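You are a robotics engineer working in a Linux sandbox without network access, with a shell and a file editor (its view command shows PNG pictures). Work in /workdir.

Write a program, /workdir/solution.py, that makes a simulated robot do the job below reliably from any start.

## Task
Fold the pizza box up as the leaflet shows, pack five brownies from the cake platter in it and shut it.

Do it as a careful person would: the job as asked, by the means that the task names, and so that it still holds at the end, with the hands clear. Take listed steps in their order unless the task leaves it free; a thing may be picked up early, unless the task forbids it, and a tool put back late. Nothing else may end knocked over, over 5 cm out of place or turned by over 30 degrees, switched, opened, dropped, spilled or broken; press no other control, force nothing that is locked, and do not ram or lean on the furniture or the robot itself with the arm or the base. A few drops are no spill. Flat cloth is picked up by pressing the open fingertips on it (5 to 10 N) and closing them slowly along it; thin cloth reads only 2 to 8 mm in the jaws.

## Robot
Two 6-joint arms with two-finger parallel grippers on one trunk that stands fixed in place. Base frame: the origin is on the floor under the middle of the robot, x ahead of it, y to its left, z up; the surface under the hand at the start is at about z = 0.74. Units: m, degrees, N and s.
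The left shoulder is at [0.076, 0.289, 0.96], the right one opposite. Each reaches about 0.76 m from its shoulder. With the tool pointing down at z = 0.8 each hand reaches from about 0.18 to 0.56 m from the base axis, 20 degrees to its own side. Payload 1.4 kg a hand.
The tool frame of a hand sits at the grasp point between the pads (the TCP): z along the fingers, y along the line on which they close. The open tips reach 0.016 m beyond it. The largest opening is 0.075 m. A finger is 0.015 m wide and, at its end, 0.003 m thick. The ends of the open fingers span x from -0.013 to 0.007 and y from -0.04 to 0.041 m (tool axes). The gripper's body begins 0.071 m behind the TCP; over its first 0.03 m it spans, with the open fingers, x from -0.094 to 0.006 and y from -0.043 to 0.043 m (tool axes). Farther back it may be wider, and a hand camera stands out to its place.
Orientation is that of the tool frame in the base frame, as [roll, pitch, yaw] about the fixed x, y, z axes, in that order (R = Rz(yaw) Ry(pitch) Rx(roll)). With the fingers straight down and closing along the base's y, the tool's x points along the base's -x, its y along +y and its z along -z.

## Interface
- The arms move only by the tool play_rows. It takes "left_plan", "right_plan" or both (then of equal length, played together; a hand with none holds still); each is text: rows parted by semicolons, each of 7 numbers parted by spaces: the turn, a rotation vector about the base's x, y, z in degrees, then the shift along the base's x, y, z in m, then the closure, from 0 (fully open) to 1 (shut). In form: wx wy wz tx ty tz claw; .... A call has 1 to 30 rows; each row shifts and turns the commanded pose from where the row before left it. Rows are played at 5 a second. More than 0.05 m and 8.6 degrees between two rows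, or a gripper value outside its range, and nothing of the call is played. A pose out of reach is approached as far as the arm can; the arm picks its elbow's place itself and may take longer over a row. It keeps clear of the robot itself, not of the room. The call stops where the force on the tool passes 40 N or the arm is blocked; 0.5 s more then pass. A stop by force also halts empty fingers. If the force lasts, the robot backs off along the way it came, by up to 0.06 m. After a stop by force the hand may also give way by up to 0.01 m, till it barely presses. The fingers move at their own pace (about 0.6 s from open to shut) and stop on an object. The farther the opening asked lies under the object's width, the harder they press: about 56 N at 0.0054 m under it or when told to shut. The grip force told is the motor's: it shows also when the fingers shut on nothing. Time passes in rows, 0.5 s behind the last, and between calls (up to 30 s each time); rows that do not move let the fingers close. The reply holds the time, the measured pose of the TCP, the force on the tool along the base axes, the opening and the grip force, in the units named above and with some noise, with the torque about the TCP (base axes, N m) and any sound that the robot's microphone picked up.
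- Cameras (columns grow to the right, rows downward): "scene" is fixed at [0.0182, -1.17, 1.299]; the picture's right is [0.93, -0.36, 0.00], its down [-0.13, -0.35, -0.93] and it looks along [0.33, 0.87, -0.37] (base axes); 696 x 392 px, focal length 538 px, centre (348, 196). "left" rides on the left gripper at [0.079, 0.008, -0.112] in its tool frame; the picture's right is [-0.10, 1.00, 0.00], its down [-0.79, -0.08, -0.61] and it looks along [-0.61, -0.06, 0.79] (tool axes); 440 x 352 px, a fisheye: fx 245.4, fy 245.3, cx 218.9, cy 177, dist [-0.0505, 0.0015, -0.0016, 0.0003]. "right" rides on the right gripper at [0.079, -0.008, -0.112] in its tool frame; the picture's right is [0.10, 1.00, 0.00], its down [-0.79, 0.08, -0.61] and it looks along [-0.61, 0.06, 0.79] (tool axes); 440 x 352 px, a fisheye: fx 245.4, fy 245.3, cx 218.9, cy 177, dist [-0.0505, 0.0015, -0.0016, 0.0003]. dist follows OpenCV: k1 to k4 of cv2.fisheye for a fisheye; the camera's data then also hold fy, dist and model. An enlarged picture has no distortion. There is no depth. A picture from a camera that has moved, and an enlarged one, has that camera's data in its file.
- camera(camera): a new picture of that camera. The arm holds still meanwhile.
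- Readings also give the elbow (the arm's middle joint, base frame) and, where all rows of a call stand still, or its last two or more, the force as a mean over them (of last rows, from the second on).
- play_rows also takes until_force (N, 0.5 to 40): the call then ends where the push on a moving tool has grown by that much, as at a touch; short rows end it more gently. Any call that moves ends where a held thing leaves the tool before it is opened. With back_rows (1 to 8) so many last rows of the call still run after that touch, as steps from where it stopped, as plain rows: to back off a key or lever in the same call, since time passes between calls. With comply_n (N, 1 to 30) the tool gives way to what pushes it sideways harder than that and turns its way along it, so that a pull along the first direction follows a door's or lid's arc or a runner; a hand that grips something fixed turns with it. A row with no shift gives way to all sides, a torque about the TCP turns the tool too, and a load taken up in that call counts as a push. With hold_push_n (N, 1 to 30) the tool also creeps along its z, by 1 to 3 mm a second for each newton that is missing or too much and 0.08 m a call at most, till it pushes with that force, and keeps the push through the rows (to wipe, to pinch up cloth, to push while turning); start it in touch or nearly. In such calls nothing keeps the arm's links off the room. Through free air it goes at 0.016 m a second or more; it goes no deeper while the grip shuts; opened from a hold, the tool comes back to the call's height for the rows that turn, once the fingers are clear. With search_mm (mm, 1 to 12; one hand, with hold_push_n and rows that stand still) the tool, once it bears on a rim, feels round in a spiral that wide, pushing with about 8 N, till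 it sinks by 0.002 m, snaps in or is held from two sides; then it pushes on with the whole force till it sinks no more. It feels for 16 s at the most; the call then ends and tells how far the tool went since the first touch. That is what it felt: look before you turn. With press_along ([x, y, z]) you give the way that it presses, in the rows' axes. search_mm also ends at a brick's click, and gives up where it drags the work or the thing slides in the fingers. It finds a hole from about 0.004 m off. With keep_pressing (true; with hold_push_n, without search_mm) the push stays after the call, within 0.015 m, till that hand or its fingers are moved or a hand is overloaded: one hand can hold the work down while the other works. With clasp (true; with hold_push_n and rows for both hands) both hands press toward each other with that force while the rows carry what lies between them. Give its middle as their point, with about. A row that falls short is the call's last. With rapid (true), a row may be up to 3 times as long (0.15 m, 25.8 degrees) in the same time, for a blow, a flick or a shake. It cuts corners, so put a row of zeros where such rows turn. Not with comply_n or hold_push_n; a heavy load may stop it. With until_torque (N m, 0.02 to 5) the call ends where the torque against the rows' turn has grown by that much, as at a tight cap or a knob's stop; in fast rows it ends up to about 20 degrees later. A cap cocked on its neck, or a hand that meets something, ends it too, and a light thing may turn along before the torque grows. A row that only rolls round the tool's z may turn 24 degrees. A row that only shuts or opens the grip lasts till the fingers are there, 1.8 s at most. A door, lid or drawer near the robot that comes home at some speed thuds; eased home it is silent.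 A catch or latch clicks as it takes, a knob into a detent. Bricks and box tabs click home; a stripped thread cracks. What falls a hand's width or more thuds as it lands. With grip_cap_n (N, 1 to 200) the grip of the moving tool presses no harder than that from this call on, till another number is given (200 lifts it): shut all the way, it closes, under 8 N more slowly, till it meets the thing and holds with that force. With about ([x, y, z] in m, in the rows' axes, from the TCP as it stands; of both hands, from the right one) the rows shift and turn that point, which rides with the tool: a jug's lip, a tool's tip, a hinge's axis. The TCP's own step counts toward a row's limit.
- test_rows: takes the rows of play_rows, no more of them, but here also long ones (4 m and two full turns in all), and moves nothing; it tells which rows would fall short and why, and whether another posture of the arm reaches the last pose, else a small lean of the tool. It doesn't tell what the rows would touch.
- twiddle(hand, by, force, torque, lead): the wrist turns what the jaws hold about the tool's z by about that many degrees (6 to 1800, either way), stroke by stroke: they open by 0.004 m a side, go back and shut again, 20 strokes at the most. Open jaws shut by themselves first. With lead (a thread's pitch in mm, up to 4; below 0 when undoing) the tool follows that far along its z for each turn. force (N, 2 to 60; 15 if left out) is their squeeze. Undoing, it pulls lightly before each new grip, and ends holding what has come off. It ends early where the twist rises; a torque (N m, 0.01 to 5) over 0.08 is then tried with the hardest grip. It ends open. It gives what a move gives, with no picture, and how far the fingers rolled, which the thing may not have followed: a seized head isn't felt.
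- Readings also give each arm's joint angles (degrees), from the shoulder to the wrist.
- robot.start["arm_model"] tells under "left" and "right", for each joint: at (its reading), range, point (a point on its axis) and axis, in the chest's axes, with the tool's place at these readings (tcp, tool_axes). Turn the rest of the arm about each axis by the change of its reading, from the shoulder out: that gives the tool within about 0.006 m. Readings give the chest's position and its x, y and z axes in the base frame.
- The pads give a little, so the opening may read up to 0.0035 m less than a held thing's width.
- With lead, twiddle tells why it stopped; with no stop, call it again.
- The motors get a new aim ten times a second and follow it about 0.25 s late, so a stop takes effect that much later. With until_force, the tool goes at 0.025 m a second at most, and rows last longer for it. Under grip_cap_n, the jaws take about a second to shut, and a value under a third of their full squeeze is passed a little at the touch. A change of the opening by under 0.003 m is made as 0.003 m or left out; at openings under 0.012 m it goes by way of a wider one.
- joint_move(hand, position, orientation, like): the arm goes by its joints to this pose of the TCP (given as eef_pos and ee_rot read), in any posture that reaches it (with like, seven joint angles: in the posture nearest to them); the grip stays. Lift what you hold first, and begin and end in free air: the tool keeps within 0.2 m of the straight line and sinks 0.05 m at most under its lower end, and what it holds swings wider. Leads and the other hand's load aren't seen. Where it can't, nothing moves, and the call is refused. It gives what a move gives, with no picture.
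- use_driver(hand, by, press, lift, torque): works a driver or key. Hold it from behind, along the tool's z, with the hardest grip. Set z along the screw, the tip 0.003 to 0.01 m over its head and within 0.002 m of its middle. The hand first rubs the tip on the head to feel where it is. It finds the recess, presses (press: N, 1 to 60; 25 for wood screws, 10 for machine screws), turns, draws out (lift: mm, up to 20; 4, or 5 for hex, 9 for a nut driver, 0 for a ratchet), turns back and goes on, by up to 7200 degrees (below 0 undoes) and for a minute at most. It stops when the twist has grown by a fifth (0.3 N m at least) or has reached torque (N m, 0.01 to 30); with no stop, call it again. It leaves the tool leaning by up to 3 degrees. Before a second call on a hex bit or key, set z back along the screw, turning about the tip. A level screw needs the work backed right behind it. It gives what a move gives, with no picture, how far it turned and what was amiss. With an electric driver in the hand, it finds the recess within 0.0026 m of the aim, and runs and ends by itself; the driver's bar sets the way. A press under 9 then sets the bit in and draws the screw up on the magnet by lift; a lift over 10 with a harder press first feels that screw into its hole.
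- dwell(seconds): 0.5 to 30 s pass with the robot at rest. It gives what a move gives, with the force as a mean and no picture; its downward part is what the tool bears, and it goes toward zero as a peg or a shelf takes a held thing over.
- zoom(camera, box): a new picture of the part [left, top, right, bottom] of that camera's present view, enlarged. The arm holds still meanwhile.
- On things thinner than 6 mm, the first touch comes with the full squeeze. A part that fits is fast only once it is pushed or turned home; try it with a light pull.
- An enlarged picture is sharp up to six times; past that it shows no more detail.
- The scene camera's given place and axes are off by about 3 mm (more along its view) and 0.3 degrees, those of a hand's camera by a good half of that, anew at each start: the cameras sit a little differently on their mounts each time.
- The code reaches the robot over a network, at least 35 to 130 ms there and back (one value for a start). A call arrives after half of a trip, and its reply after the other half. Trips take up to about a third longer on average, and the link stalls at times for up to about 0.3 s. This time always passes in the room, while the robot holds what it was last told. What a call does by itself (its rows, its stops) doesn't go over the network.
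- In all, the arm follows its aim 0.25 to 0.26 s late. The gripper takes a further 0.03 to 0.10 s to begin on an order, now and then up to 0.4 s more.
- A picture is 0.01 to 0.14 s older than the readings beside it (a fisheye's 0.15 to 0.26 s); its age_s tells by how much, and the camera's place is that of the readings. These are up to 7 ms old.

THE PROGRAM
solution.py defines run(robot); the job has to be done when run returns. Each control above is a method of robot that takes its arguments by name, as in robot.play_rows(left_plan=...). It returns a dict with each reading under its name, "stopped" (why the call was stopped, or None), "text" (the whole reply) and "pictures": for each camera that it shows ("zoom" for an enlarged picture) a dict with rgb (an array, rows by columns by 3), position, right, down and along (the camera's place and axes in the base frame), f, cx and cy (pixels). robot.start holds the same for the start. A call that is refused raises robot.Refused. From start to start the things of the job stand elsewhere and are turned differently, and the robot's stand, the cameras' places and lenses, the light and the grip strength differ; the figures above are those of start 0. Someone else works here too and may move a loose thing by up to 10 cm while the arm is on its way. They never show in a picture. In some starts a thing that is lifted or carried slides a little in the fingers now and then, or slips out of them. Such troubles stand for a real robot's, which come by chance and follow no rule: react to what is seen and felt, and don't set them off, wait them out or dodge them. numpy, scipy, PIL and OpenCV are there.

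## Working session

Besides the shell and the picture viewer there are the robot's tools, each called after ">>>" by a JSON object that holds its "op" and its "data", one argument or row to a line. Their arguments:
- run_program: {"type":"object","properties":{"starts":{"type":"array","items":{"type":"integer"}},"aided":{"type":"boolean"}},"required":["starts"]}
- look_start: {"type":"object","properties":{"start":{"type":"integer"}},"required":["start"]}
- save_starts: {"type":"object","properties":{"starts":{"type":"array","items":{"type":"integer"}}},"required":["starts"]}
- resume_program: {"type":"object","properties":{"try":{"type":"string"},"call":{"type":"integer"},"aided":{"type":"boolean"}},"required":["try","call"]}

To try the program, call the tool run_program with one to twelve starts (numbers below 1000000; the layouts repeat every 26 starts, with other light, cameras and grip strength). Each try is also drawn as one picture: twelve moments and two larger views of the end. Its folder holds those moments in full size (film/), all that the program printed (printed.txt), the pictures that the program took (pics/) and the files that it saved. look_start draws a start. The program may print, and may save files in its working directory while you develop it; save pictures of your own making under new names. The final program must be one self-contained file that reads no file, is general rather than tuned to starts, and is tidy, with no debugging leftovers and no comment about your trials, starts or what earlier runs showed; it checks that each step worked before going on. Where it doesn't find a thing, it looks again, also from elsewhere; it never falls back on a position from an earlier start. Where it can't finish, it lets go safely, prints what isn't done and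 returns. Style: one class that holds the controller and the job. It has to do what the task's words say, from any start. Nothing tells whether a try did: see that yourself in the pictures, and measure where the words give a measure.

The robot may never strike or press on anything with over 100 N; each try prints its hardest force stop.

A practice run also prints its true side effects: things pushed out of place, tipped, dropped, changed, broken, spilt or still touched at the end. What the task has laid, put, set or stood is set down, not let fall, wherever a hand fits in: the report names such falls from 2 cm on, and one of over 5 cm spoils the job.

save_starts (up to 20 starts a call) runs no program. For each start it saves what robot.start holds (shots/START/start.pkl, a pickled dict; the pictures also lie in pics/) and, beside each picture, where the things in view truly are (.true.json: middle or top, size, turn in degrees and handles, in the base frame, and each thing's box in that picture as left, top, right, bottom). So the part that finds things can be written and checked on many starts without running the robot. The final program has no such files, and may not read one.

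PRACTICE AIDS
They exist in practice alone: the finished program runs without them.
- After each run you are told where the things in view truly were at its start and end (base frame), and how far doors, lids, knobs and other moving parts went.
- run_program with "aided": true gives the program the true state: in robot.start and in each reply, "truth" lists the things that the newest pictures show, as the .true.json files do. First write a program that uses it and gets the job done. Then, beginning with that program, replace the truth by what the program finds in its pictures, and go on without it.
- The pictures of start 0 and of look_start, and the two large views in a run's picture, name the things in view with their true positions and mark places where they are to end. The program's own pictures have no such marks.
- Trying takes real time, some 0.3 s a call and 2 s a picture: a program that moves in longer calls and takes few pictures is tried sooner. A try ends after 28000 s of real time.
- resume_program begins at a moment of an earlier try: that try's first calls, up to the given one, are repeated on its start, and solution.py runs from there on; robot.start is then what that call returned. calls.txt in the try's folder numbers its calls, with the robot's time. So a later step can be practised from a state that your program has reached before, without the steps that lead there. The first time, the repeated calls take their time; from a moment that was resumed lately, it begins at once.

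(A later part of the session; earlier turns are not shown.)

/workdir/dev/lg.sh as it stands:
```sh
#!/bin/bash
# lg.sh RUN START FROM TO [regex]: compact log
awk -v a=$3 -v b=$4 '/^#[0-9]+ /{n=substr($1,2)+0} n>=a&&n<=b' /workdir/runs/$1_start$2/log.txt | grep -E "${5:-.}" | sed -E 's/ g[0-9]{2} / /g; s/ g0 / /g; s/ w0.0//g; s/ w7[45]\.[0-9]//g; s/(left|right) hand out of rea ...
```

>>> {"op": "run_program", "data": {
  "starts": [34,35,39,41,43,44],
  "aided": true
}}

```text
start 34: the program ran to its end; ended at 154 s after 85 calls; force stops 0; side effects: none; picture: runs/088_start34/film.png
truly, at the start (base frame, m): pizza box middle [0.287, -0.085, 0.741], turned 171.0 degrees; brownie middle [0.514, -0.017, 0.757], turned -92.0 degrees; pizza box inside top [0.286, -0.087, 0.743], turned 171.0 degrees; brownie middle [0.515, -0.095, 0.757], turned -91.0 degrees; brownie middle [0.516, 0.06, 0.757], turned -87.0 degrees; brownie middle [0.516, -0.172, 0.757], turned -88.0 degrees; brownie middle [0.515, -0.25, 0.757], turned -87.0 degrees; pizza box wall top middle [0.311, 0.069, 0.741], turned to -0.0 degrees (shut 90.0, open 0.0); pizza box front wall middle [0.306, 0.04, 0.741], turned to -0.0 degrees (shut 90.0, open 0.0); pizza box inner wall middle [0.315, 0.097, 0.741], turned to 0.0 degrees (shut 90.0, open 0.0); pizza box right front ear middle [0.186, 0.06, 0.741], turned to -0.0 degrees (shut 90.0, open 0.0); pizza box back wall middle [0.267, -0.211, 0.741], turned to -0.0 degrees (shut 90.0, open 0.0); pizza box left back ear middle [0.387, -0.23, 0.741], turned to 0.0 degrees (shut 90.0, open 0.0); pizza box lid middle [0.248, -0.332, 0.741], turned to 0.0 degrees (shut 90.0, open 0.0); pizza box left front ear middle [0.427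, 0.022, 0.741], turned to -0.0 degrees (shut 90.0, open 0.0); pizza box right side middle [0.166, -0.066, 0.741], turned to 0.0 degrees (shut 90.0, open 0.0)
truly, at the end (base frame, m): pizza box middle [0.348, 0.0, 0.742], turned 173.0 degrees; brownie middle [0.514, -0.017, 0.757], turned -92.0 degrees; pizza box inside top [0.347, -0.001, 0.743], turned 173.0 degrees; brownie middle [0.515, -0.095, 0.757], turned -91.0 degrees; brownie middle [0.516, 0.06, 0.757], turned -87.0 degrees; brownie middle [0.516, -0.172, 0.757], turned -88.0 degrees; brownie middle [0.515, -0.25, 0.757], turned -87.0 degrees; pizza box right side middle [0.246, 0.012, 0.766], turned to 76.1 degrees (shut 90.0, open 0.0); pizza box right front ear middle [0.259, 0.139, 0.766], turned to -2.5 degrees (shut 90.0, open 0.0); pizza box front wall middle [0.362, 0.127, 0.742], turned to 0.9 degrees (shut 90.0, open 0.0); pizza box wall top middle [0.366, 0.156, 0.742], turned to 0.2 degrees (shut 90.0, open 0.0); pizza box inner wall middle [0.369, 0.184, 0.743], turned to 0.0 degrees (shut 90.0, open 0.0); pizza box left side middle [0.45, -0.011, 0.766], turned to 75.7 degrees (shut 90.0, open 0.0); pizza box left front ear middle [0.467, 0.115, 0.766], turned to -5.3 degrees (shut 90.0, open 0.0); pizza box back wall middle [0.333, -0.126, 0.742], turned to 0.1 degrees (shut 90.0, open 0.0); pizza box left back ear middle [0.438, -0.137, 0.766], turned to -5.4 degrees (shut 90.0, open 0.0)
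truly, parts that move: pizza box wall top turns from 90 (shut) to 0 (open) degrees: -0 at the start, -0 to 0.2 on the way, 0.2 at the end; pizza box front wall turns from 90 (shut) to 0 (open) degrees: -0 at the start, -0 to 1.3 on the way, 0.9 at the end; pizza box inner wall turns from 90 (shut) to 0 (open) degrees: 0 at the start, 0 to 0 on the way, 0 at the end; pizza box right front ear turns from 90 (shut) to 0 (open) degrees: -0 at the start, -13 to -0 on the way, -2.5 at the end; pizza box back wall turns from 90 (shut) to 0 (open) degrees: -0 at the start, -1.7 to 0.9 on the way, 0.1 at the end; pizza box left back ear turns from 90 (shut) to 0 (open) degrees: 0 at the start, -16.3 to 0 on the way, -5.4 at the end; pizza box lid turns from 90 (shut) to 0 (open) degrees: 0 at the start, -0.1 to 0 on the way, -0.1 at the end; pizza box left front ear turns from 90 (shut) to 0 (open) degrees: -0 at the start, -16.2 to -0 on the way, -5.3 at the end
stage1 #17 t21; stage2 #85 t154; MARK end #85 t154 nFE=-2 fBE=-5 fFE=-5 nS=76 fS=76;

start 35: the program ran to its end; ended at 155 s after 85 calls; force stops 0; side effects: none; picture: runs/088_start35/film.png
truly, at the start (base frame, m): pizza box middle [0.357, 0.06, 0.741], turned -178.0 degrees; brownie middle [0.565, 0.055, 0.757], turned -91.0 degrees; pizza box inside top [0.357, 0.058, 0.743], turned -178.0 degrees; brownie middle [0.564, 0.133, 0.757], turned -92.0 degrees; brownie middle [0.565, -0.1, 0.757], turned -87.0 degrees; brownie middle [0.566, -0.022, 0.757], turned -88.0 degrees; brownie middle [0.566, 0.21, 0.757], turned -87.0 degrees; pizza box front wall middle [0.352, 0.187, 0.741], turned to -0.0 degrees (shut 90.0, open 0.0); pizza box right front ear middle [0.23, 0.183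, 0.741], turned to -0.0 degrees (shut 90.0, open 0.0); pizza box wall top middle [0.351, 0.216, 0.741], turned to -0.0 degrees (shut 90.0, open 0.0); pizza box inner wall middle [0.35, 0.244, 0.741], turned to 0.0 degrees (shut 90.0, open 0.0); pizza box right side middle [0.235, 0.055, 0.741], turned to 0.0 degrees (shut 90.0, open 0.0); pizza box lid flap middle [0.372, -0.306, 0.741], turned to 0.0 degrees (shut 90.0, open 0.0); pizza box left front ear middle [0.474, 0.192, 0.741], turned to -0.0 degrees (shut 90.0, open 0.0); pizza box left side middle [0.479, 0.065, 0.741], turned to 0.0 degrees (shut 90.0, open 0.0); pizza box back wall middle [0.362, -0.067, 0.741], turned to -0.0 degrees (shut 90.0, open 0.0)
truly, at the end (base frame, m): pizza box middle [0.374, -0.002, 0.742], turned 179.0 degrees; brownie middle [0.565, 0.055, 0.757], turned -91.0 degrees; pizza box inside top [0.374, -0.004, 0.743], turned 179.0 degrees; brownie middle [0.564, 0.133, 0.757], turned -92.0 degrees; brownie middle [0.565, -0.1, 0.757], turned -87.0 degrees; brownie middle [0.566, -0.022, 0.757], turned -88.0 degrees; brownie middle [0.566, 0.21, 0.757], turned -87.0 degrees; pizza box right side middle [0.271, 0.0, 0.767], turned to 76.4 degrees (shut 90.0, open 0.0); pizza box right front ear middle [0.272, 0.127, 0.766], turned to -4.1 degrees (shut 90.0, open 0.0); pizza box front wall middle [0.376, 0.125, 0.742], turned to -0.1 degrees (shut 90.0, open 0.0); pizza box wall top middle [0.377, 0.154, 0.742], turned to 0.1 degrees (shut 90.0, open 0.0); pizza box right back ear middle [0.267, -0.127, 0.766], turned to -4.3 degrees (shut 90.0, open 0.0); pizza box inner wall middle [0.377, 0.182, 0.742], turned to 0.0 degrees (shut 90.0, open 0.0); pizza box left side middle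 [0.477, -0.004, 0.766], turned to 75.9 degrees (shut 90.0, open 0.0); pizza box left front ear middle [0.481, 0.123, 0.766], turned to -4.3 degrees (shut 90.0, open 0.0); pizza box back wall middle [0.371, -0.13, 0.742], turned to -0.0 degrees (shut 90.0, open 0.0)
truly, parts that move: pizza box front wall turns from 90 (shut) to 0 (open) degrees: -0 at the start, -0.2 to 0.1 on the way, -0.1 at the end; pizza box right front ear turns from 90 (shut) to 0 (open) degrees: -0 at the start, -14.6 to 0.1 on the way, -4.1 at the end; pizza box wall top turns from 90 (shut) to 0 (open) degrees: -0 at the start, -0 to 0.2 on the way, 0.1 at the end; pizza box inner wall turns from 90 (shut) to 0 (open) degrees: 0 at the start, 0 to 0 on the way, 0 at the end; pizza box right side turns from 90 (shut) to 0 (open) degrees: 0 at the start, 0 to 144.3 on the way, 76.4 at the end; pizza box lid flap turns from 90 (shut) to 0 (open) degrees: 0 at the start, 0 to 0 on the way, 0 at the end; pizza box left front ear turns from 90 (shut) to 0 (open) degrees: -0 at the start, -14.1 to -0 on the way, -4.3 at the end; pizza box left side turns from 90 (shut) to 0 (open) degrees: 0 at the start, 0 to 144.1 on the way, 75.9 at the end
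stage1 #17 t21; stage2 #85 t155; MARK end #85 t155 nFE=-4 nS=76 fFE=-4 fS=76 nBE=-4 fBE=-4;

start 39: the program ran to its end; ended at 184 s after 95 calls; force stops 1, the hardest at 40 N; side effects: none; picture: runs/088_start39/film.png
truly, at the start (base frame, m): pizza box middle [0.476, -0.11, 0.741], turned 174.0 degrees; brownie middle [0.716, -0.172, 0.757], turned -88.0 degrees; pizza box inside top [0.475, -0.112, 0.743], turned 174.0 degrees; brownie middle [0.714, -0.017, 0.757], turned -92.0 degrees; brownie middle [0.715, -0.25, 0.757], turned -87.0 degrees; brownie middle [0.716, 0.06, 0.757], turned -87.0 degrees; brownie middle [0.715, -0.095, 0.757], turned -91.0 degrees; pizza box right back ear middle [0.342, -0.224, 0.741], turned to 0.0 degrees (shut 90.0, open 0.0); pizza box back wall middle [0.463, -0.237, 0.741], turned to -0.0 degrees (shut 90.0, open 0.0); pizza box right side middle [0.354, -0.098, 0.741], turned to 0.0 degrees (shut 90.0, open 0.0); pizza box right lid wing middle [0.339, -0.351, 0.741], turned to 0.0 degrees (shut 90.0, open 0.0); pizza box lid middle [0.451, -0.358, 0.741], turned to 0.0 degrees (shut 90.0, open 0.0); pizza box left back ear middle [0.585, -0.248, 0.741], turned to 0.0 degrees (shut 90.0, open 0.0); pizza box left side middle [0.597, -0.122, 0.741], turned to 0.0 degrees (shut 90.0, open 0.0); pizza box right front ear middle [0.367, 0.029, 0.741], turned to -0.0 degrees (shut 90.0, open 0.0); pizza box left lid wing middle [0.563, -0.373, 0.741], turned to 0.0 degrees (shut 90.0, open 0.0)
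truly, at the end (base frame, m): pizza box middle [0.378, 0.003, 0.742], turned 174.0 degrees; brownie middle [0.716, -0.172, 0.757], turned -88.0 degrees; pizza box inside top [0.377, 0.002, 0.743], turned 174.0 degrees; brownie middle [0.714, -0.017, 0.757], turned -92.0 degrees; brownie middle [0.715, -0.25, 0.757], turned -87.0 degrees; brownie middle [0.716, 0.06, 0.757], turned -87.0 degrees; brownie middle [0.715, -0.095, 0.757], turned -91.0 degrees; pizza box left side middle [0.48, -0.008, 0.766], turned to 75.9 degrees (shut 90.0, open 0.0); pizza box left back ear middle [0.467, -0.134, 0.766], turned to -1.2 degrees (shut 90.0, open 0.0); pizza box back wall middle [0.364, -0.123, 0.742], turned to -0.0 degrees (shut 90.0, open 0.0); pizza box left front ear middle [0.494, 0.119, 0.766], turned to -1.1 degrees (shut 90.0, open 0.0); pizza box right side middle [0.275, 0.014, 0.766], turned to 74.4 degrees (shut 90.0, open 0.0); pizza box front wall middle [0.391, 0.13, 0.742], turned to 0.0 degrees (shut 90.0, open 0.0); pizza box right back ear middle [0.261, -0.112, 0.766], turned to -1.6 degrees (shut 90.0, open 0.0); pizza box left lid wing middle [0.462, -0.26, 0.742], turned to 0.9 degrees (shut 90.0, open 0.0); pizza box wall top middle [0.394, 0.159, 0.742], turned to 0.0 degrees (shut 90.0, open 0.0)
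truly, parts that move: pizza box right back ear turns from 90 (shut) to 0 (open) degrees: 0 at the start, -11.5 to 0.1 on the way, -1.6 at the end; pizza box back wall turns from 90 (shut) to 0 (open) degrees: -0 at the start, -0.1 to 1.3 on the way, -0 at the end; pizza box right side turns from 90 (shut) to 0 (open) degrees: 0 at the start, 0 to 143.1 on the way, 74.4 at the end; pizza box right lid wing turns from 90 (shut) to 0 (open) degrees: 0 at the start, 0 to 0 on the way, 0 at the end; pizza box lid turns from 90 (shut) to 0 (open) degrees: 0 at the start, -0.1 to 0 on the way, -0 at the end; pizza box left back ear turns from 90 (shut) to 0 (open) degrees: 0 at the start, -12.2 to 0.1 on the way, -1.2 at the end; pizza box left side turns from 90 (shut) to 0 (open) degrees: 0 at the start, 0 to 143 on the way, 75.9 at the end; pizza box right front ear turns from 90 (shut) to 0 (open) degrees: -0 at the start, -11.4 to -0 on the way, -1.5 at the end
stage1 #17 t22; stage2 #95 t184; MARK end #95 t184 nBE=-2 nS=74 fS=76;

start 41: the program ran to its end; ended at 124 s after 96 calls; force stops 0; side effects: none; picture: runs/088_start41/film.png
truly, at the start (base frame, m): pizza box middle [0.395, 0.103, 0.741], turned 157.0 degrees; brownie middle [0.615, 0.005, 0.757], turned -91.0 degrees; pizza box inside top [0.394, 0.101, 0.743], turned 157.0 degrees; brownie middle [0.616, 0.16, 0.757], turned -87.0 degrees; brownie middle [0.614, 0.083, 0.757], turned -92.0 degrees; brownie middle [0.616, -0.072, 0.757], turned -88.0 degrees; brownie middle [0.615, -0.15, 0.757], turned -87.0 degrees; pizza box right side middle [0.282, 0.15, 0.741], turned to 0.0 degrees (shut 90.0, open 0.0); pizza box right lid wing middle [0.194, -0.088, 0.741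], turned to 0.0 degrees (shut 90.0, open 0.0); pizza box lid middle [0.299, -0.127, 0.741], turned to -0.0 degrees (shut 90.0, open 0.0); pizza box right front ear middle [0.331, 0.267, 0.741], turned to -0.0 degrees (shut 90.0, open 0.0); pizza box back wall middle [0.346, -0.015, 0.741], turned to -0.0 degrees (shut 90.0, open 0.0); pizza box right back ear middle [0.233, 0.033, 0.741], turned to 0.0 degrees (shut 90.0, open 0.0); pizza box lid flap middle [0.254, -0.236, 0.741], turned to 0.0 degrees (shut 90.0, open 0.0); pizza box front wall middle [0.443, 0.22, 0.741], turned to -0.0 degrees (shut 90.0, open 0.0); pizza box left lid wing middle [0.402, -0.174, 0.741], turned to 0.0 degrees (shut 90.0, open 0.0)
truly, at the end (base frame, m): pizza box middle [0.395, 0.103, 0.741], turned 157.0 degrees; brownie middle [0.617, 0.004, 0.757], turned -91.0 degrees; pizza box inside top [0.394, 0.101, 0.743], turned 157.0 degrees; brownie middle [0.616, 0.16, 0.757], turned -87.0 degrees; brownie middle [0.615, 0.083, 0.757], turned -92.0 degrees; brownie middle [0.617, -0.073, 0.757], turned -91.0 degrees; brownie middle [0.616, -0.151, 0.757], turned -88.0 degrees; pizza box left side middle [0.508, 0.056, 0.741], turned to 0.0 degrees (shut 90.0, open 0.0); cake platter middle [0.615, 0.005, 0.743], turned -90.0 degrees; pizza box left front ear middle [0.556, 0.174, 0.741], turned to -0.0 degrees (shut 90.0, open 0.0); pizza box leaflet middle [0.748, 0.055, 0.873], turned -90.0 degrees; pizza box left back ear middle [0.459, -0.061, 0.741], turned to 0.0 degrees (shut 90.0, open 0.0); pizza box front wall middle [0.443, 0.22, 0.741], turned to -0.0 degrees (shut 90.0, open 0.0); pizza box wall top middle [0.455, 0.247, 0.741], turned to -0.0 degrees (shut 90.0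, open 0.0); pizza box back wall middle [0.346, -0.015, 0.741], turned to -0.0 degrees (shut 90.0, open 0.0); pizza box inner wall middle [0.465, 0.273, 0.741], turned to 0.0 degrees (shut 90.0, open 0.0)
truly, parts that move: pizza box right side turns from 90 (shut) to 0 (open) degrees: 0 at the start, 0 to 0 on the way, 0 at the end; pizza box right lid wing turns from 90 (shut) to 0 (open) degrees: 0 at the start, 0 to 0 on the way, 0 at the end; pizza box lid turns from 90 (shut) to 0 (open) degrees: -0 at the start, -0 to -0 on the way, -0 at the end; pizza box right front ear turns from 90 (shut) to 0 (open) degrees: -0 at the start, -0 to -0 on the way, -0 at the end; pizza box back wall turns from 90 (shut) to 0 (open) degrees: -0 at the start, -0 to -0 on the way, -0 at the end; pizza box right back ear turns from 90 (shut) to 0 (open) degrees: 0 at the start, 0 to 0 on the way, 0 at the end; pizza box lid flap turns from 90 (shut) to 0 (open) degrees: 0 at the start, 0 to 0 on the way, 0 at the end; pizza box front wall turns from 90 (shut) to 0 (open) degrees: -0 at the start, -0 to -0 on the way, -0 at the end
stage1 #17 t22; MARK end #96 t124 ;

start 43: the program ran to its end; ended at 105 s after 86 calls; force stops 0; side effects: none; picture: runs/088_start43/film.png
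truly, at the start (base frame, m): pizza box middle [0.391, -0.064, 0.741], turned -167.0 degrees; brownie middle [0.615, -0.2, 0.757], turned -87.0 degrees; pizza box inside top [0.392, -0.065, 0.743], turned -167.0 degrees; brownie middle [0.616, 0.11, 0.757], turned -87.0 degrees; brownie middle [0.614, 0.033, 0.757], turned -92.0 degrees; brownie middle [0.615, -0.045, 0.757], turned -91.0 degrees; brownie middle [0.616, -0.122, 0.757], turned -88.0 degrees; pizza box inner wall middle [0.35, 0.116, 0.741], turned to 0.0 degrees (shut 90.0, open 0.0); pizza box wall top middle [0.356, 0.088, 0.741], turned to -0.0 degrees (shut 90.0, open 0.0); pizza box front wall middle [0.363, 0.06, 0.741], turned to -0.0 degrees (shut 90.0, open 0.0); pizza box right front ear middle [0.244, 0.033, 0.741], turned to -0.0 degrees (shut 90.0, open 0.0); pizza box right side middle [0.272, -0.091, 0.741], turned to 0.0 degrees (shut 90.0, open 0.0); pizza box right back ear middle [0.301, -0.215, 0.741], turned to 0.0 degrees (shut 90.0, open 0.0); pizza box left front ear middle [0.482, 0.088, 0.741], turned to -0.0 degrees (shut 90.0, open 0.0); pizza box back wall middle [0.42, -0.188, 0.741], turned to -0.0 degrees (shut 90.0, open 0.0); pizza box right lid wing middle [0.339, -0.335, 0.741], turned to 0.0 degrees (shut 90.0, open 0.0)
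truly, at the end (base frame, m): pizza box middle [0.391, -0.064, 0.741], turned -167.0 degrees; brownie middle [0.617, -0.199, 0.757], turned -89.0 degrees; pizza box inside top [0.392, -0.065, 0.743], turned -167.0 degrees; brownie middle [0.616, 0.11, 0.757], turned -87.0 degrees; brownie middle [0.614, 0.033, 0.757], turned -92.0 degrees; brownie middle [0.618, -0.045, 0.757], turned -89.0 degrees; brownie middle [0.618, -0.122, 0.757], turned -88.0 degrees; pizza box right front ear middle [0.244, 0.033, 0.741], turned to -0.0 degrees (shut 90.0, open 0.0); pizza box right side middle [0.272, -0.091, 0.741], turned to 0.0 degrees (shut 90.0, open 0.0); pizza box front wall middle [0.363, 0.06, 0.741], turned to -0.0 degrees (shut 90.0, open 0.0); pizza box wall top middle [0.356, 0.088, 0.741], turned to -0.0 degrees (shut 90.0, open 0.0); pizza box inner wall middle [0.35, 0.116, 0.741], turned to 0.0 degrees (shut 90.0, open 0.0); pizza box right back ear middle [0.301, -0.215, 0.741], turned to 0.0 degrees (shut 90.0, open 0.0); pizza box back wall middle [0.42, -0.188, 0.741], turned to -0.0 degrees (shut 90.0, open 0.0); pizza box left front ear middle [0.482, 0.088, 0.741], turned to -0.0 degrees (shut 90.0, open 0.0); pizza box left side middle [0.51, -0.036, 0.741], turned to 0.0 degrees (shut 90.0, open 0.0)
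truly, parts that move: pizza box inner wall turns from 90 (shut) to 0 (open) degrees: 0 at the start, 0 to 0 on the way, 0 at the end; pizza box wall top turns from 90 (shut) to 0 (open) degrees: -0 at the start, -0 to -0 on the way, -0 at the end; pizza box front wall turns from 90 (shut) to 0 (open) degrees: -0 at the start, -0 to -0 on the way, -0 at the end; pizza box right front ear turns from 90 (shut) to 0 (open) degrees: -0 at the start, -0 to -0 on the way, -0 at the end; pizza box right side turns from 90 (shut) to 0 (open) degrees: 0 at the start, 0 to 0 on the way, 0 at the end; pizza box right back ear turns from 90 (shut) to 0 (open) degrees: 0 at the start, 0 to 0 on the way, 0 at the end; pizza box left front ear turns from 90 (shut) to 0 (open) degrees: -0 at the start, -0 to -0 on the way, -0 at the end; pizza box back wall turns from 90 (shut) to 0 (open) degrees: -0 at the start, -0 to -0 on the way, -0 at the end
stage1 #17 t22; Traceback (most recent call last):
  File "solution.py", line 1956, in main
    try: steps(j)
         ~~~~~^^^
  File "solution.py", line 1983, in grip_exp
    spot = j.spot_brownie(hand, spot, 0.05)[0]
           ~~~~~~~~~~~~~~~~~~~~~~~~~~~~~~~~^^^
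TypeError: 'NoneType' object is not subscriptable

MARK end #86 t105 ;

start 44: the program ran to its end; ended at 124 s after 96 calls; force stops 0; side effects: none; picture: runs/088_start44/film.png
truly, at the start (base frame, m): pizza box middle [0.406, 0.026, 0.741], turned 170.0 degrees; brownie middle [0.61, -0.141, 0.757], turned -87.0 degrees; pizza box inside top [0.406, 0.024, 0.743], turned 170.0 degrees; brownie middle [0.61, 0.014, 0.757], turned -91.0 degrees; brownie middle [0.611, 0.169, 0.757], turned -87.0 degrees; brownie middle [0.609, 0.092, 0.757], turned -92.0 degrees; brownie middle [0.611, -0.063, 0.757], turned -88.0 degrees; pizza box right front ear middle [0.307, 0.172, 0.741], turned to -0.0 degrees (shut 90.0, open 0.0); pizza box right back ear middle [0.265, -0.079, 0.741], turned to 0.0 degrees (shut 90.0, open 0.0); pizza box back wall middle [0.385, -0.1, 0.741], turned to -0.0 degrees (shut 90.0, open 0.0); pizza box right side middle [0.286, 0.046, 0.741], turned to 0.0 degrees (shut 90.0, open 0.0); pizza box right lid wing middle [0.253, -0.205, 0.741], turned to 0.0 degrees (shut 90.0, open 0.0); pizza box lid middle [0.364, -0.22, 0.741], turned to 0.0 degrees (shut 90.0, open 0.0); pizza box front wall middle [0.428, 0.151, 0.741], turned to -0.0 degrees (shut 90.0, open 0.0); pizza box wall top middle [0.433, 0.18, 0.741], turned to -0.0 degrees (shut 90.0, open 0.0); pizza box inner wall middle [0.437, 0.208, 0.741], turned to 0.0 degrees (shut 90.0, open 0.0)
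truly, at the end (base frame, m): pizza box middle [0.406, 0.026, 0.741], turned 170.0 degrees; brownie middle [0.611, -0.142, 0.757], turned -88.0 degrees; pizza box inside top [0.406, 0.024, 0.743], turned 170.0 degrees; brownie middle [0.611, 0.013, 0.757], turned -91.0 degrees; brownie middle [0.611, 0.169, 0.757], turned -87.0 degrees; brownie middle [0.609, 0.092, 0.757], turned -92.0 degrees; brownie middle [0.612, -0.064, 0.757], turned -89.0 degrees; pizza box left side middle [0.527, 0.005, 0.741], turned to 0.0 degrees (shut 90.0, open 0.0); cake platter middle [0.61, 0.014, 0.743], turned -90.0 degrees; pizza box left front ear middle [0.548, 0.131, 0.741], turned to -0.0 degrees (shut 90.0, open 0.0); pizza box leaflet middle [0.748, 0.055, 0.873], turned -90.0 degrees; pizza box front wall middle [0.428, 0.151, 0.741], turned to -0.0 degrees (shut 90.0, open 0.0); pizza box wall top middle [0.433, 0.18, 0.741], turned to -0.0 degrees (shut 90.0, open 0.0); pizza box left back ear middle [0.505, -0.12, 0.741], turned to 0.0 degrees (shut 90.0, open 0.0); pizza box inner wall middle [0.437, 0.208, 0.741], turned to 0.0 degrees (shut 90.0, open 0.0); pizza box back wall middle [0.385, -0.1, 0.741], turned to -0.0 degrees (shut 90.0, open 0.0)
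truly, parts that move: pizza box right front ear turns from 90 (shut) to 0 (open) degrees: -0 at the start, -0 to -0 on the way, -0 at the end; pizza box right back ear turns from 90 (shut) to 0 (open) degrees: 0 at the start, 0 to 0 on the way, 0 at the end; pizza box back wall turns from 90 (shut) to 0 (open) degrees: -0 at the start, -0 to -0 on the way, -0 at the end; pizza box right side turns from 90 (shut) to 0 (open) degrees: 0 at the start, 0 to 0 on the way, 0 at the end; pizza box right lid wing turns from 90 (shut) to 0 (open) degrees: 0 at the start, 0 to 0 on the way, 0 at the end; pizza box lid turns from 90 (shut) to 0 (open) degrees: 0 at the start, 0 to 0 on the way, 0 at the end; pizza box front wall turns from 90 (shut) to 0 (open) degrees: -0 at the start, -0 to -0 on the way, -0 at the end; pizza box wall top turns from 90 (shut) to 0 (open) degrees: -0 at the start, -0 to -0 on the way, -0 at the end
stage1 #17 t23; MARK end #96 t124 ;
```

>>> {"op": "resume_program", "data": {
  "try": "087_start29",
  "call": 226,
  "aided": true
}}

```text
start 29: the program ran to its end; ended at 671 s after 64 calls; force stops 3, the hardest at 42 N; side effects: none; picture: runs/089_start29/film.png
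truly, at the start (base frame, m): pizza box middle [0.379, -0.087, 0.741], turned 165.0 degrees; brownie middle [0.616, 0.11, 0.757], turned -87.0 degrees; pizza box inside top [0.379, -0.089, 0.743], turned 165.0 degrees; brownie middle [0.615, -0.2, 0.757], turned -87.0 degrees; brownie middle [0.615, -0.045, 0.757], turned -91.0 degrees; brownie middle [0.614, 0.033, 0.757], turned -92.0 degrees; brownie middle [0.616, -0.122, 0.757], turned -88.0 degrees; pizza box back wall middle [0.346, -0.21, 0.741], turned to -0.0 degrees (shut 90.0, open 0.0); pizza box right front ear middle [0.295, 0.068, 0.741], turned to -0.0 degrees (shut 90.0, open 0.0); pizza box inner wall middle [0.428, 0.091, 0.741], turned to 0.0 degrees (shut 90.0, open 0.0); pizza box wall top middle [0.42, 0.064, 0.741], turned to -0.0 degrees (shut 90.0, open 0.0); pizza box right back ear middle [0.228, -0.177, 0.741], turned to 0.0 degrees (shut 90.0, open 0.0); pizza box left back ear middle [0.464, -0.242, 0.741], turned to 0.0 degrees (shut 90.0, open 0.0); pizza box front wall middle [0.413, 0.036, 0.741], turned to -0.0 degrees (shut 90.0, open 0.0); pizza box right side middle [0.262, -0.055, 0.741], turned to -0.0 degrees (shut 90.0, open 0.0); pizza box left side middle [0.497, -0.119, 0.741], turned to 0.0 degrees (shut 90.0, open 0.0)
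truly, at the end (base frame, m): pizza box middle [0.352, 0.426, 0.741], turned -178.0 degrees; brownie middle [0.617, 0.11, 0.757], turned -87.0 degrees; pizza box inside top [0.352, 0.424, 0.743], turned -178.0 degrees; brownie middle [0.615, -0.2, 0.757], turned -87.0 degrees; brownie middle [0.616, -0.045, 0.757], turned -91.0 degrees; brownie middle [0.615, 0.033, 0.757], turned -92.0 degrees; brownie middle [0.617, -0.122, 0.757], turned -88.0 degrees; pizza box wall top middle [0.349, 0.525, 0.793], turned to 78.0 degrees (shut 90.0, open 0.0); pizza box right side middle [0.256, 0.423, 0.767], turned to 90.5 degrees (shut 90.0, open 0.0); pizza box inner wall middle [0.349, 0.521, 0.769], turned to 101.0 degrees (shut 90.0, open 0.0); pizza box front wall middle [0.349, 0.528, 0.767], turned to 89.6 degrees (shut 90.0, open 0.0); pizza box right back ear middle [0.287, 0.328, 0.767], turned to 95.1 degrees (shut 90.0, open 0.0); pizza box left side middle [0.448, 0.429, 0.767], turned to 90.7 degrees (shut 90.0, open 0.0); pizza box left back ear middle [0.423, 0.334, 0.767], turned to 98.2 degrees (shut 90.0, open 0.0); pizza box back wall middle [0.356, 0.301, 0.752], turned to 23.5 degrees (shut 90.0, open 0.0); pizza box right lid wing middle [0.268, 0.192, 0.821], turned to 92.0 degrees (shut 90.0, open 0.0)
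truly, parts that move: pizza box back wall turns from 90 (shut) to 0 (open) degrees: -0 at the start, -0 to 54.9 on the way, 23.5 at the end; pizza box right front ear turns from 90 (shut) to 0 (open) degrees: -0 at the start, -76.7 to 135.3 on the way, 89.6 at the end; pizza box inner wall turns from 90 (shut) to 0 (open) degrees: 0 at the start, 0 to 138.4 on the way, 101 at the end; pizza box wall top turns from 90 (shut) to 0 (open) degrees: -0 at the start, -0 to 87.7 on the way, 78 at the end; pizza box right back ear turns from 90 (shut) to 0 (open) degrees: 0 at the start, -76.7 to 165.6 on the way, 95.1 at the end; pizza box left back ear turns from 90 (shut) to 0 (open) degrees: 0 at the start, -64.7 to 168.8 on the way, 98.2 at the end; pizza box front wall turns from 90 (shut) to 0 (open) degrees: -0 at the start, -0.1 to 90.6 on the way, 89.6 at the end; pizza box right side turns from 90 (shut) to 0 (open) degrees: -0 at the start, -0 to 160.4 on the way, 90.5 at the end
ready #239 t532; after #288 t667; MARK stop #288 t667 BW=24 nFE=90 IW=101 WT=78 nBE=95 fBE=98 FW=90 nS=90 fS=91 FL=65 fW=94 nW=92 fFE=90; MARK end #290 t671 BW=24 nFE=90 IW=101 WT=78 nBE=95 fBE=98 FW=90 nS=90 fS=91 FL=65 fW=94 nW=92 fFE=90;
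```

```bash
cd /workdir; wc -l src/*; W=150 dev/lg.sh 089 29 239 290
```

```text
   373 src/a_head.py
   265 src/b_see.py
   197 src/c_move.py
   180 src/d_job.py
   250 src/e_two.py
   157 src/f_wall.py
   165 src/g_lid.py
   175 src/h_pack.py
    94 src/i_shut.py
     4 src/z_run.py
  1860 total
#239 leave_box B309,119,0.0 WT=80 IW=99 |l -19,94,74 w39.8 F0,-0,-1 
MARK ready #239 nFE=90 IW=99 WT=80 nBE=95 fBE=98 FW=90 nS=90 fS=91 FL=70 L=2 fW=94 nW=92 fFE=90
#240 park fBE=98 |r -1,-569,227 F1,0,-0 
#241 take_box |l -17,95,100 w29.9 F-0,-0,0 
#242 take_box SEE l ok 0.90 206 est 298,122,-0.0 FW~91(90)±1 WT~85(80)±4 IW~91(99)±4 BW~24(0)±2 FL~68(70)±7 fS~91(91)±1 fFE~89(90)±1 fBE~101(98)±4 fW~
#243 take_box |l -17,97,64 w29.9 F1,-0,1 
#244 take_box |l -18,97,28 w29.9 F-1,-1,1 
#245 take_box B309,122,0.0 IW=101 |l -18,98,27 w8.9 F1,0,2 
#246 slide B363,120,0.0 |l 36,96,28 w8.9 F-1,-0,0 
#247 hold_stil |l -14,98,27 w8.9 F2,-2,13 
#248 lower_lid |r 1,-407,231 F-0,1,0 
#249 lower_lid |r -0,-308,73 F1,-1,1 
#250 lower_lid L=11 fW=94 |r 2,-83,193 F0,2,-0 
#251 leave_box B361,151,-1.0 L=9 WT=78 |l -19,96,73 w30.0 F-0,0,0 
#252 lower_lid B365,258,-3.0 L=6 BW=55 |l -1,110,27 F-0,-0,1 
#253 lower_lid |l -1,105,27 F0,0,-0 
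#254 lower_lid B363,355,0.0 BW=43 L=8 FL=72 |r 2,-10,105 F-2,-4,3 
#255 lower_lid B361,366,0.0 L=4 |l -2,123,61 F1,-1,-1 
#256 lower_lid B361,371,0.0 |l -1,88,61 F1,0,-0 
#257 lower_lid B361,405,0.0 L=7 BW=29 FL=78 |r -2,-21,60 F-1,-4,2 
#258 lower_lid B358,411,0.0 FL=74 L=4 BW=31 |l -4,200,148 F-0,-1,-0 
#260 lower_lid B352,428,2.0 FL=70 L=2 BW=27 |r -9,-27,25 F1,-0,1 
#261 lower_lid BW=30 |r 2,-2,177 F-1,-1,-1 
#262 park |r -47,-570,227 w73.1 F0,-0,1 
#263 inspect |l 1,128,152 F0,-0,2 
#264 inspect SEE l FAIL 0.11 17 anew est 350,120,0.0 FW~91(90)±3 WT~85(78)±5 IW~91(101)±5 BW~85(30)±14 L~80(2)±16 FL~68(70)±7 fS~91(91)±3 fFE~89(90)±3
#265 overhead |l -71,-20,203 F-0,1,-0 
#266 inspect SEE l FAIL 0.55 89 anew est 350,120,0.0 FW~91(90)±3 WT~85(78)±5 IW~91(101)±5 BW~85(30)±14 L~80(2)±16 FL~68(70)±7 fS~91(91)±3 fFE~89(90)±3
#267 overhead |l -48,129,214 F2,-1,1 
#268 inspect SEE l ok 0.71 89 est 359,116,2.4 FW~91(90)±3 WT~85(78)±5 IW~91(101)±5 BW~82(30)±3 L~67(2)±3 FL~63(70)±5 fS~91(91)±3 fFE~88(90)±3 fBE~101(
#269 park |l -44,336,222 F-0,-1,-1 
#270 lower_lid |r -1,-39,172 F-0,-0,1 
#271 lower_lid |r 0,-20,137 F-0,-0,-0 
#272 lower_lid B352,426,2.0 tilt10 BW=24 |l 1,111,28 F1,1,1 
#273 lower_lid B352,425,2.0 tilt12 |l -1,105,26 F0,0,1 
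#274 lower_lid |r -1,-7,93 F-2,-1,-0 
#275 lower_lid B352,426,2.0 tilt9 |l -2,125,61 F-1,1,-1 
#276 lower_lid |l -0,88,62 F0,1,0 
#277 lower_lid B352,425,2.0 tilt13 |r -2,-9,61 F-1,-1,0 
#278 lower_lid FL=69 |l -1,200,149 F0,-0,-1 
#280 lower_lid B352,420,2.0 tilt21 |r -7,-24,25 F0,1,0 
#281 lower_lid B352,426,2.0 FL=65 |r 2,-1,177 F-1,-2,-1 
#282 park |r -78,-561,227 w73.1 F1,-0,0 
#283 inspect |l 1,128,152 F0,0,1 
#284 inspect SEE l FAIL 0.10 13 anew est 359,116,2.4 FW~91(90)±3 WT~85(78)±5 IW~91(101)±6 BW~85(24)±14 L~80(1)±16 FL~63(65)±5 fS~91(91)±3 fFE~88(90)±3
#285 overhead |l -81,-13,203 F-1,1,0 
#286 inspect SEE l ok 0.61 147 anew est 341,426,1.4 FW~91(90)±2 WT~86(78)±4 IW~91(101)±6 BW~105(24)±4 L~106(1)±3 FL~63(65)±6 fS~92(91)±1 fFE~88(90)±3 
MARK after #288 BW=24 nFE=90 IW=101 WT=78 nBE=95 fBE=98 FW=90 nS=90 fS=91 FL=65 fW=94 nW=92 fFE=90
MARK stop #288 BW=24 nFE=90 IW=101 WT=78 nBE=95 fBE=98 FW=90 nS=90 fS=91 FL=65 fW=94 nW=92 fFE=90
#289 retire |l -70,-325,203 F-2,1,-0 |r -58,-874,228 w73.1 F0,-0,0 
#290 park |l -36,26,223 F1,1,1 
MARK end #290 BW=24 nFE=90 IW=101 WT=78 nBE=95 fBE=98 FW=90 nS=90 fS=91 FL=65 fW=94 nW=92 fFE=90
```

```bash
cd /workdir; grep GRIP runs/088_start{41,43,44}/log.txt | cut -c1-260; cat src/i_shut.py
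```

```text
runs/088_start41/log.txt:GRIP all 1.5 43.5/2.2(3s) 43.5/2.0(1s) | 45.8/0.9(2s) 45.8/0.7(1s) | 43.5/1.9(2s) 43.5/2.8(1s) |
runs/088_start41/log.txt:GRIP all 2.5 42.2/3.1(3s) 42.2/2.8(1s) | 42.9/2.0(2s) 42.9/2.7(1s) | 41.9/21.8(3s) 39.0/6.3(1s) |
runs/088_start41/log.txt:GRIP all 3.5 46.4/2.7(3s) 46.4/2.0(1s) | 42.6/2.4(2s) 42.6/2.9(1s) | 42.9/3.5(3s) 42.9/3.7(1s) |
runs/088_start41/log.txt:GRIP step 200 52.8/0.1(1s) 49.9/0.1(1s) 45.8/0.0(1s) 42.9/0.1(1s) | 52.8/0.0(1s) 49.9/0.1(1s) 45.8/0.1(1s) 42.9/0.2(1s) | 52.8/0.0(1s) 49.9/0.0(1s) 45.8/0.1(2s) 42.9/0.1(1s) |
runs/088_start43/log.txt:GRIP step 200 52.9/0.1(1s) 48.9/0.0(1s) 46.0/0.8(2s) 40.3/6.3(2s) | 53.1/0.0(1s) 49.1/0.0(1s) 45.8/0.9(2s) 40.5/5.1(2s) | 53.3/0.1(1s) 49.3/0.0(1s) 44.1/3.1(1s) 40.1/4.4S(1s) |
runs/088_start43/log.txt:GRIP step 3 51.0/0.1(2s) 48.3/0.2(1s) 46.4/0.7(1s) 42.8/3.1(1s) | 51.9/0.0(1s) 47.9/0.4(1s) 46.4/0.0(2s) 42.2/3.3S(2s) | 52.3/0.0(1s) 49.3/0.1(1s) 45.6/1.1(1s) 41.8/3.8S(1s) |
runs/088_start43/log.txt:GRIP one 200 43.3/2.6(2s) 43.3/2.3(1s) | 41.4/3.9S(1s) 41.4/4.2(1s) | 41.2/3.8S(1s) 42.0/3.4(1s) |
runs/088_start44/log.txt:GRIP all 1 47.3/0.6(3s) 47.3/0.9(1s) | 43.5/1.9(2s) 43.9/2.9(1s) | 45.9/0.7(2s) 45.9/1.1(1s) |
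runs/088_start44/log.txt:GRIP one 2 43.2/2.6S(3s) 43.2/2.6S(1s) | 42.8/2.6S(2s) 42.8/2.3(1s) | 42.5/2.6S(2s) 42.5/2.4(1s) |
runs/088_start44/log.txt:GRIP all 3 40.8/5.6(3s) 40.5/4.4(1s) | 46.2/3.2(2s) 46.2/2.6(1s) | 43.9/2.8(2s) 44.2/2.7(1s) |
runs/088_start44/log.txt:GRIP step 200 53.4/0.1(1s) 49.3/0.2(1s) 46.2/0.0(1s) 42.5/0.1(1s) | 53.4/0.1(1s) 49.3/0.0(1s) 46.2/0.0(1s) 42.5/0.1(1s) | 53.4/0.2(1s) 49.3/0.1(1s) 46.2/0.0(1s) 42.5/0.0(1s) |

    # ------------------------------------------------------------ shutting the lid

    def shut_phases(self, across, pitch):
        """Waypoints to come behind the lid, to stand it up, to lead its wings and then its flap in, to press it down
        and to come away."""
        rest, bent, at = self.angle('back wall'), self.angle('lid'), partial(self.lid_way, across, pitch)
        over = [at(*step, push=2) for step in ((92, 28, 0.13, 58), (92, 42, 0.12, 50), (92, 55, 0.11, 40), (90, 67, 0.105, 32))
                if sum(step[:2]) > min(rest + bent, 150)]
        if rest + bent < 60:
            come = [at(rest, bent, 0.27, 72, 0.03), at(rest, bent, 0.165, 72, 0.022)]
            rise = [at(*step, push=1) for step in ((rest + 8, bent, 0.165, 72), *self.RISE)] + [at(90, 9, 0.14, 64, push=0.5)]
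        else:
            come, rise = [at(rest, bent, 0.12, np.interp(rest + bent, (100, 160), (64, 32)), off) for off in (0.06, 0.02)], []
        return [come, rise, over, [at(*step, push=3) for step in ((90, 75, 0.1, 27), (90, 82, 0.1, 24))],
                [at(90, 90, 0.1, 22, push=push) for push in (3, 8)], [at(90, 90, 0.1, 22, off) for off in (0.004, 0.03, 0.12)]]

    def lid_path(self, across, pitch):
        return [way for phase in self.shut_phases(across, pitch) for way in phase[:1] + phase[-1:]]

    def in_front(self, *steps):
        """Waypoints of the left hand's shut fingers in front of the box, from steps of y and z in mm and of lean."""
        return {'left': [self.way(vec(0, y, z) / 1000, turn(X, -lean) @ attitude(), 0) for y, z, lean in steps]}

    def lower_lid(self):
        """Push the lid over with the right hand, while the left one steadies the box and then tucks the flap in."""
        lying = self.angle('back wall') + self.angle('lid') < 60
        self.park('right')
        if lying:
            self.take_box(28, 0.03)
            place = vec(max(0.35, self.table_edge + 0.08), 0.12, 0)
            if np.linalg.norm((place - self.state[BOX]) * [1, 0.4, 0.2]) > 0.015:
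                self.slide('left', place)
            self.hold_still(12, 28)
        choice = self.easiest([Choice(60 * abs(across) + 0.1 * pitch, 'right', partial(self.lid_path, across, pitch))
                               for across, pitch in product((0, 0.025, 0.05, -0.03, -0.06), (0, 12, 24))], False)
        come, rise, over, tuck, press, away = self.shut_phases(*choice.phases.args)
        self.glide('right', lifted(come[0], 0.12 * lying))
        if not self.settle({'right': come}, 0.005) and self.miss('right', come[-1]) > 0.02:
            raise GiveUp('the lid is out of reach')
        if lying:
            self.move({'right': rise}, step=0.016, still=1)
            self.leave_box(28, 0.03)
        self.settle(self.in_front((125, 70, 35), (112, 27, 35)), 0.004, step=0.02)
        self.move(self.in_front((106, 27, 35)), step=0.01)
        self.move({'right': over}, step=0.012, still=1)
        self.settle(self.in_front((118, 32, 35), (125, 62, 25)), 0.003, step=0.02)
        self.move(self.in_front((88, 62, 25)), step=0.008, still=1)
        self.move({'right': tuck}, step=0.008, still=2)
        self.settle(self.in_front((125, 68, 25), (200, 150, 25)), 0.03, step=0.025)
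        self.move({'right': press}, step=0.01, still=SET)
        self.settle({'right': away}, 0.03, step=0.012)
        self.disturb(0.008, 3)

    def shut(self):
        for _ in range(3):
            self.lower_lid()
            self.park('right')
            self.inspect({'back wall': (85, 14), 'lid': (80, 16)})
            if self.angle('back wall') + self.angle('lid') > 171:
                return
        raise GiveUp('the lid does not stay shut')

    # ------------------------------------------------------------ the whole job

    def retire(self):
        """Let go of the box and take both hands out of the way."""
        self.move({'right': [self.aim['right']._replace(width=OPEN, wrench=np.zeros(6))]} if self.holding else
                  {hand: [self.aim[hand]] for hand in HANDS}, still=1, grip_cap_n=200)
        if self.holding:
            self.settle({'right': [lifted(self.aim['right'], 0.05)]}, 0.03)
            self.park('right')
            self.reset(TILT, 0, 0)
            self.leave_box()
        self.let_go()
        for hand in HANDS:
            self.park(hand)

    def steps(self):
        return [('find the blank and the brownies', self.survey), ('fold the sides up', self.fold_sides),
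                ('stand the sides upright', self.flatten_sides), ('fold the ears in', self.fold_ears),
                ('roll the front wall over the ears', self.fold_front_wall),
                ('crease the back wall, the wings and the flap', self.fold_lid), ('pack five brownies', self.pack),
                ('shut the lid', self.shut)]

    def run(self):
        steps = self.steps()
        try:
            while steps:
                steps[0][1]()
                del steps[0]
        except (GiveUp, self.robot.Refused) as trouble:
            print('Stopped: %s. Not done: %s.' % (trouble, '; '.join(name for name, _ in steps)))
        self.retire()
```

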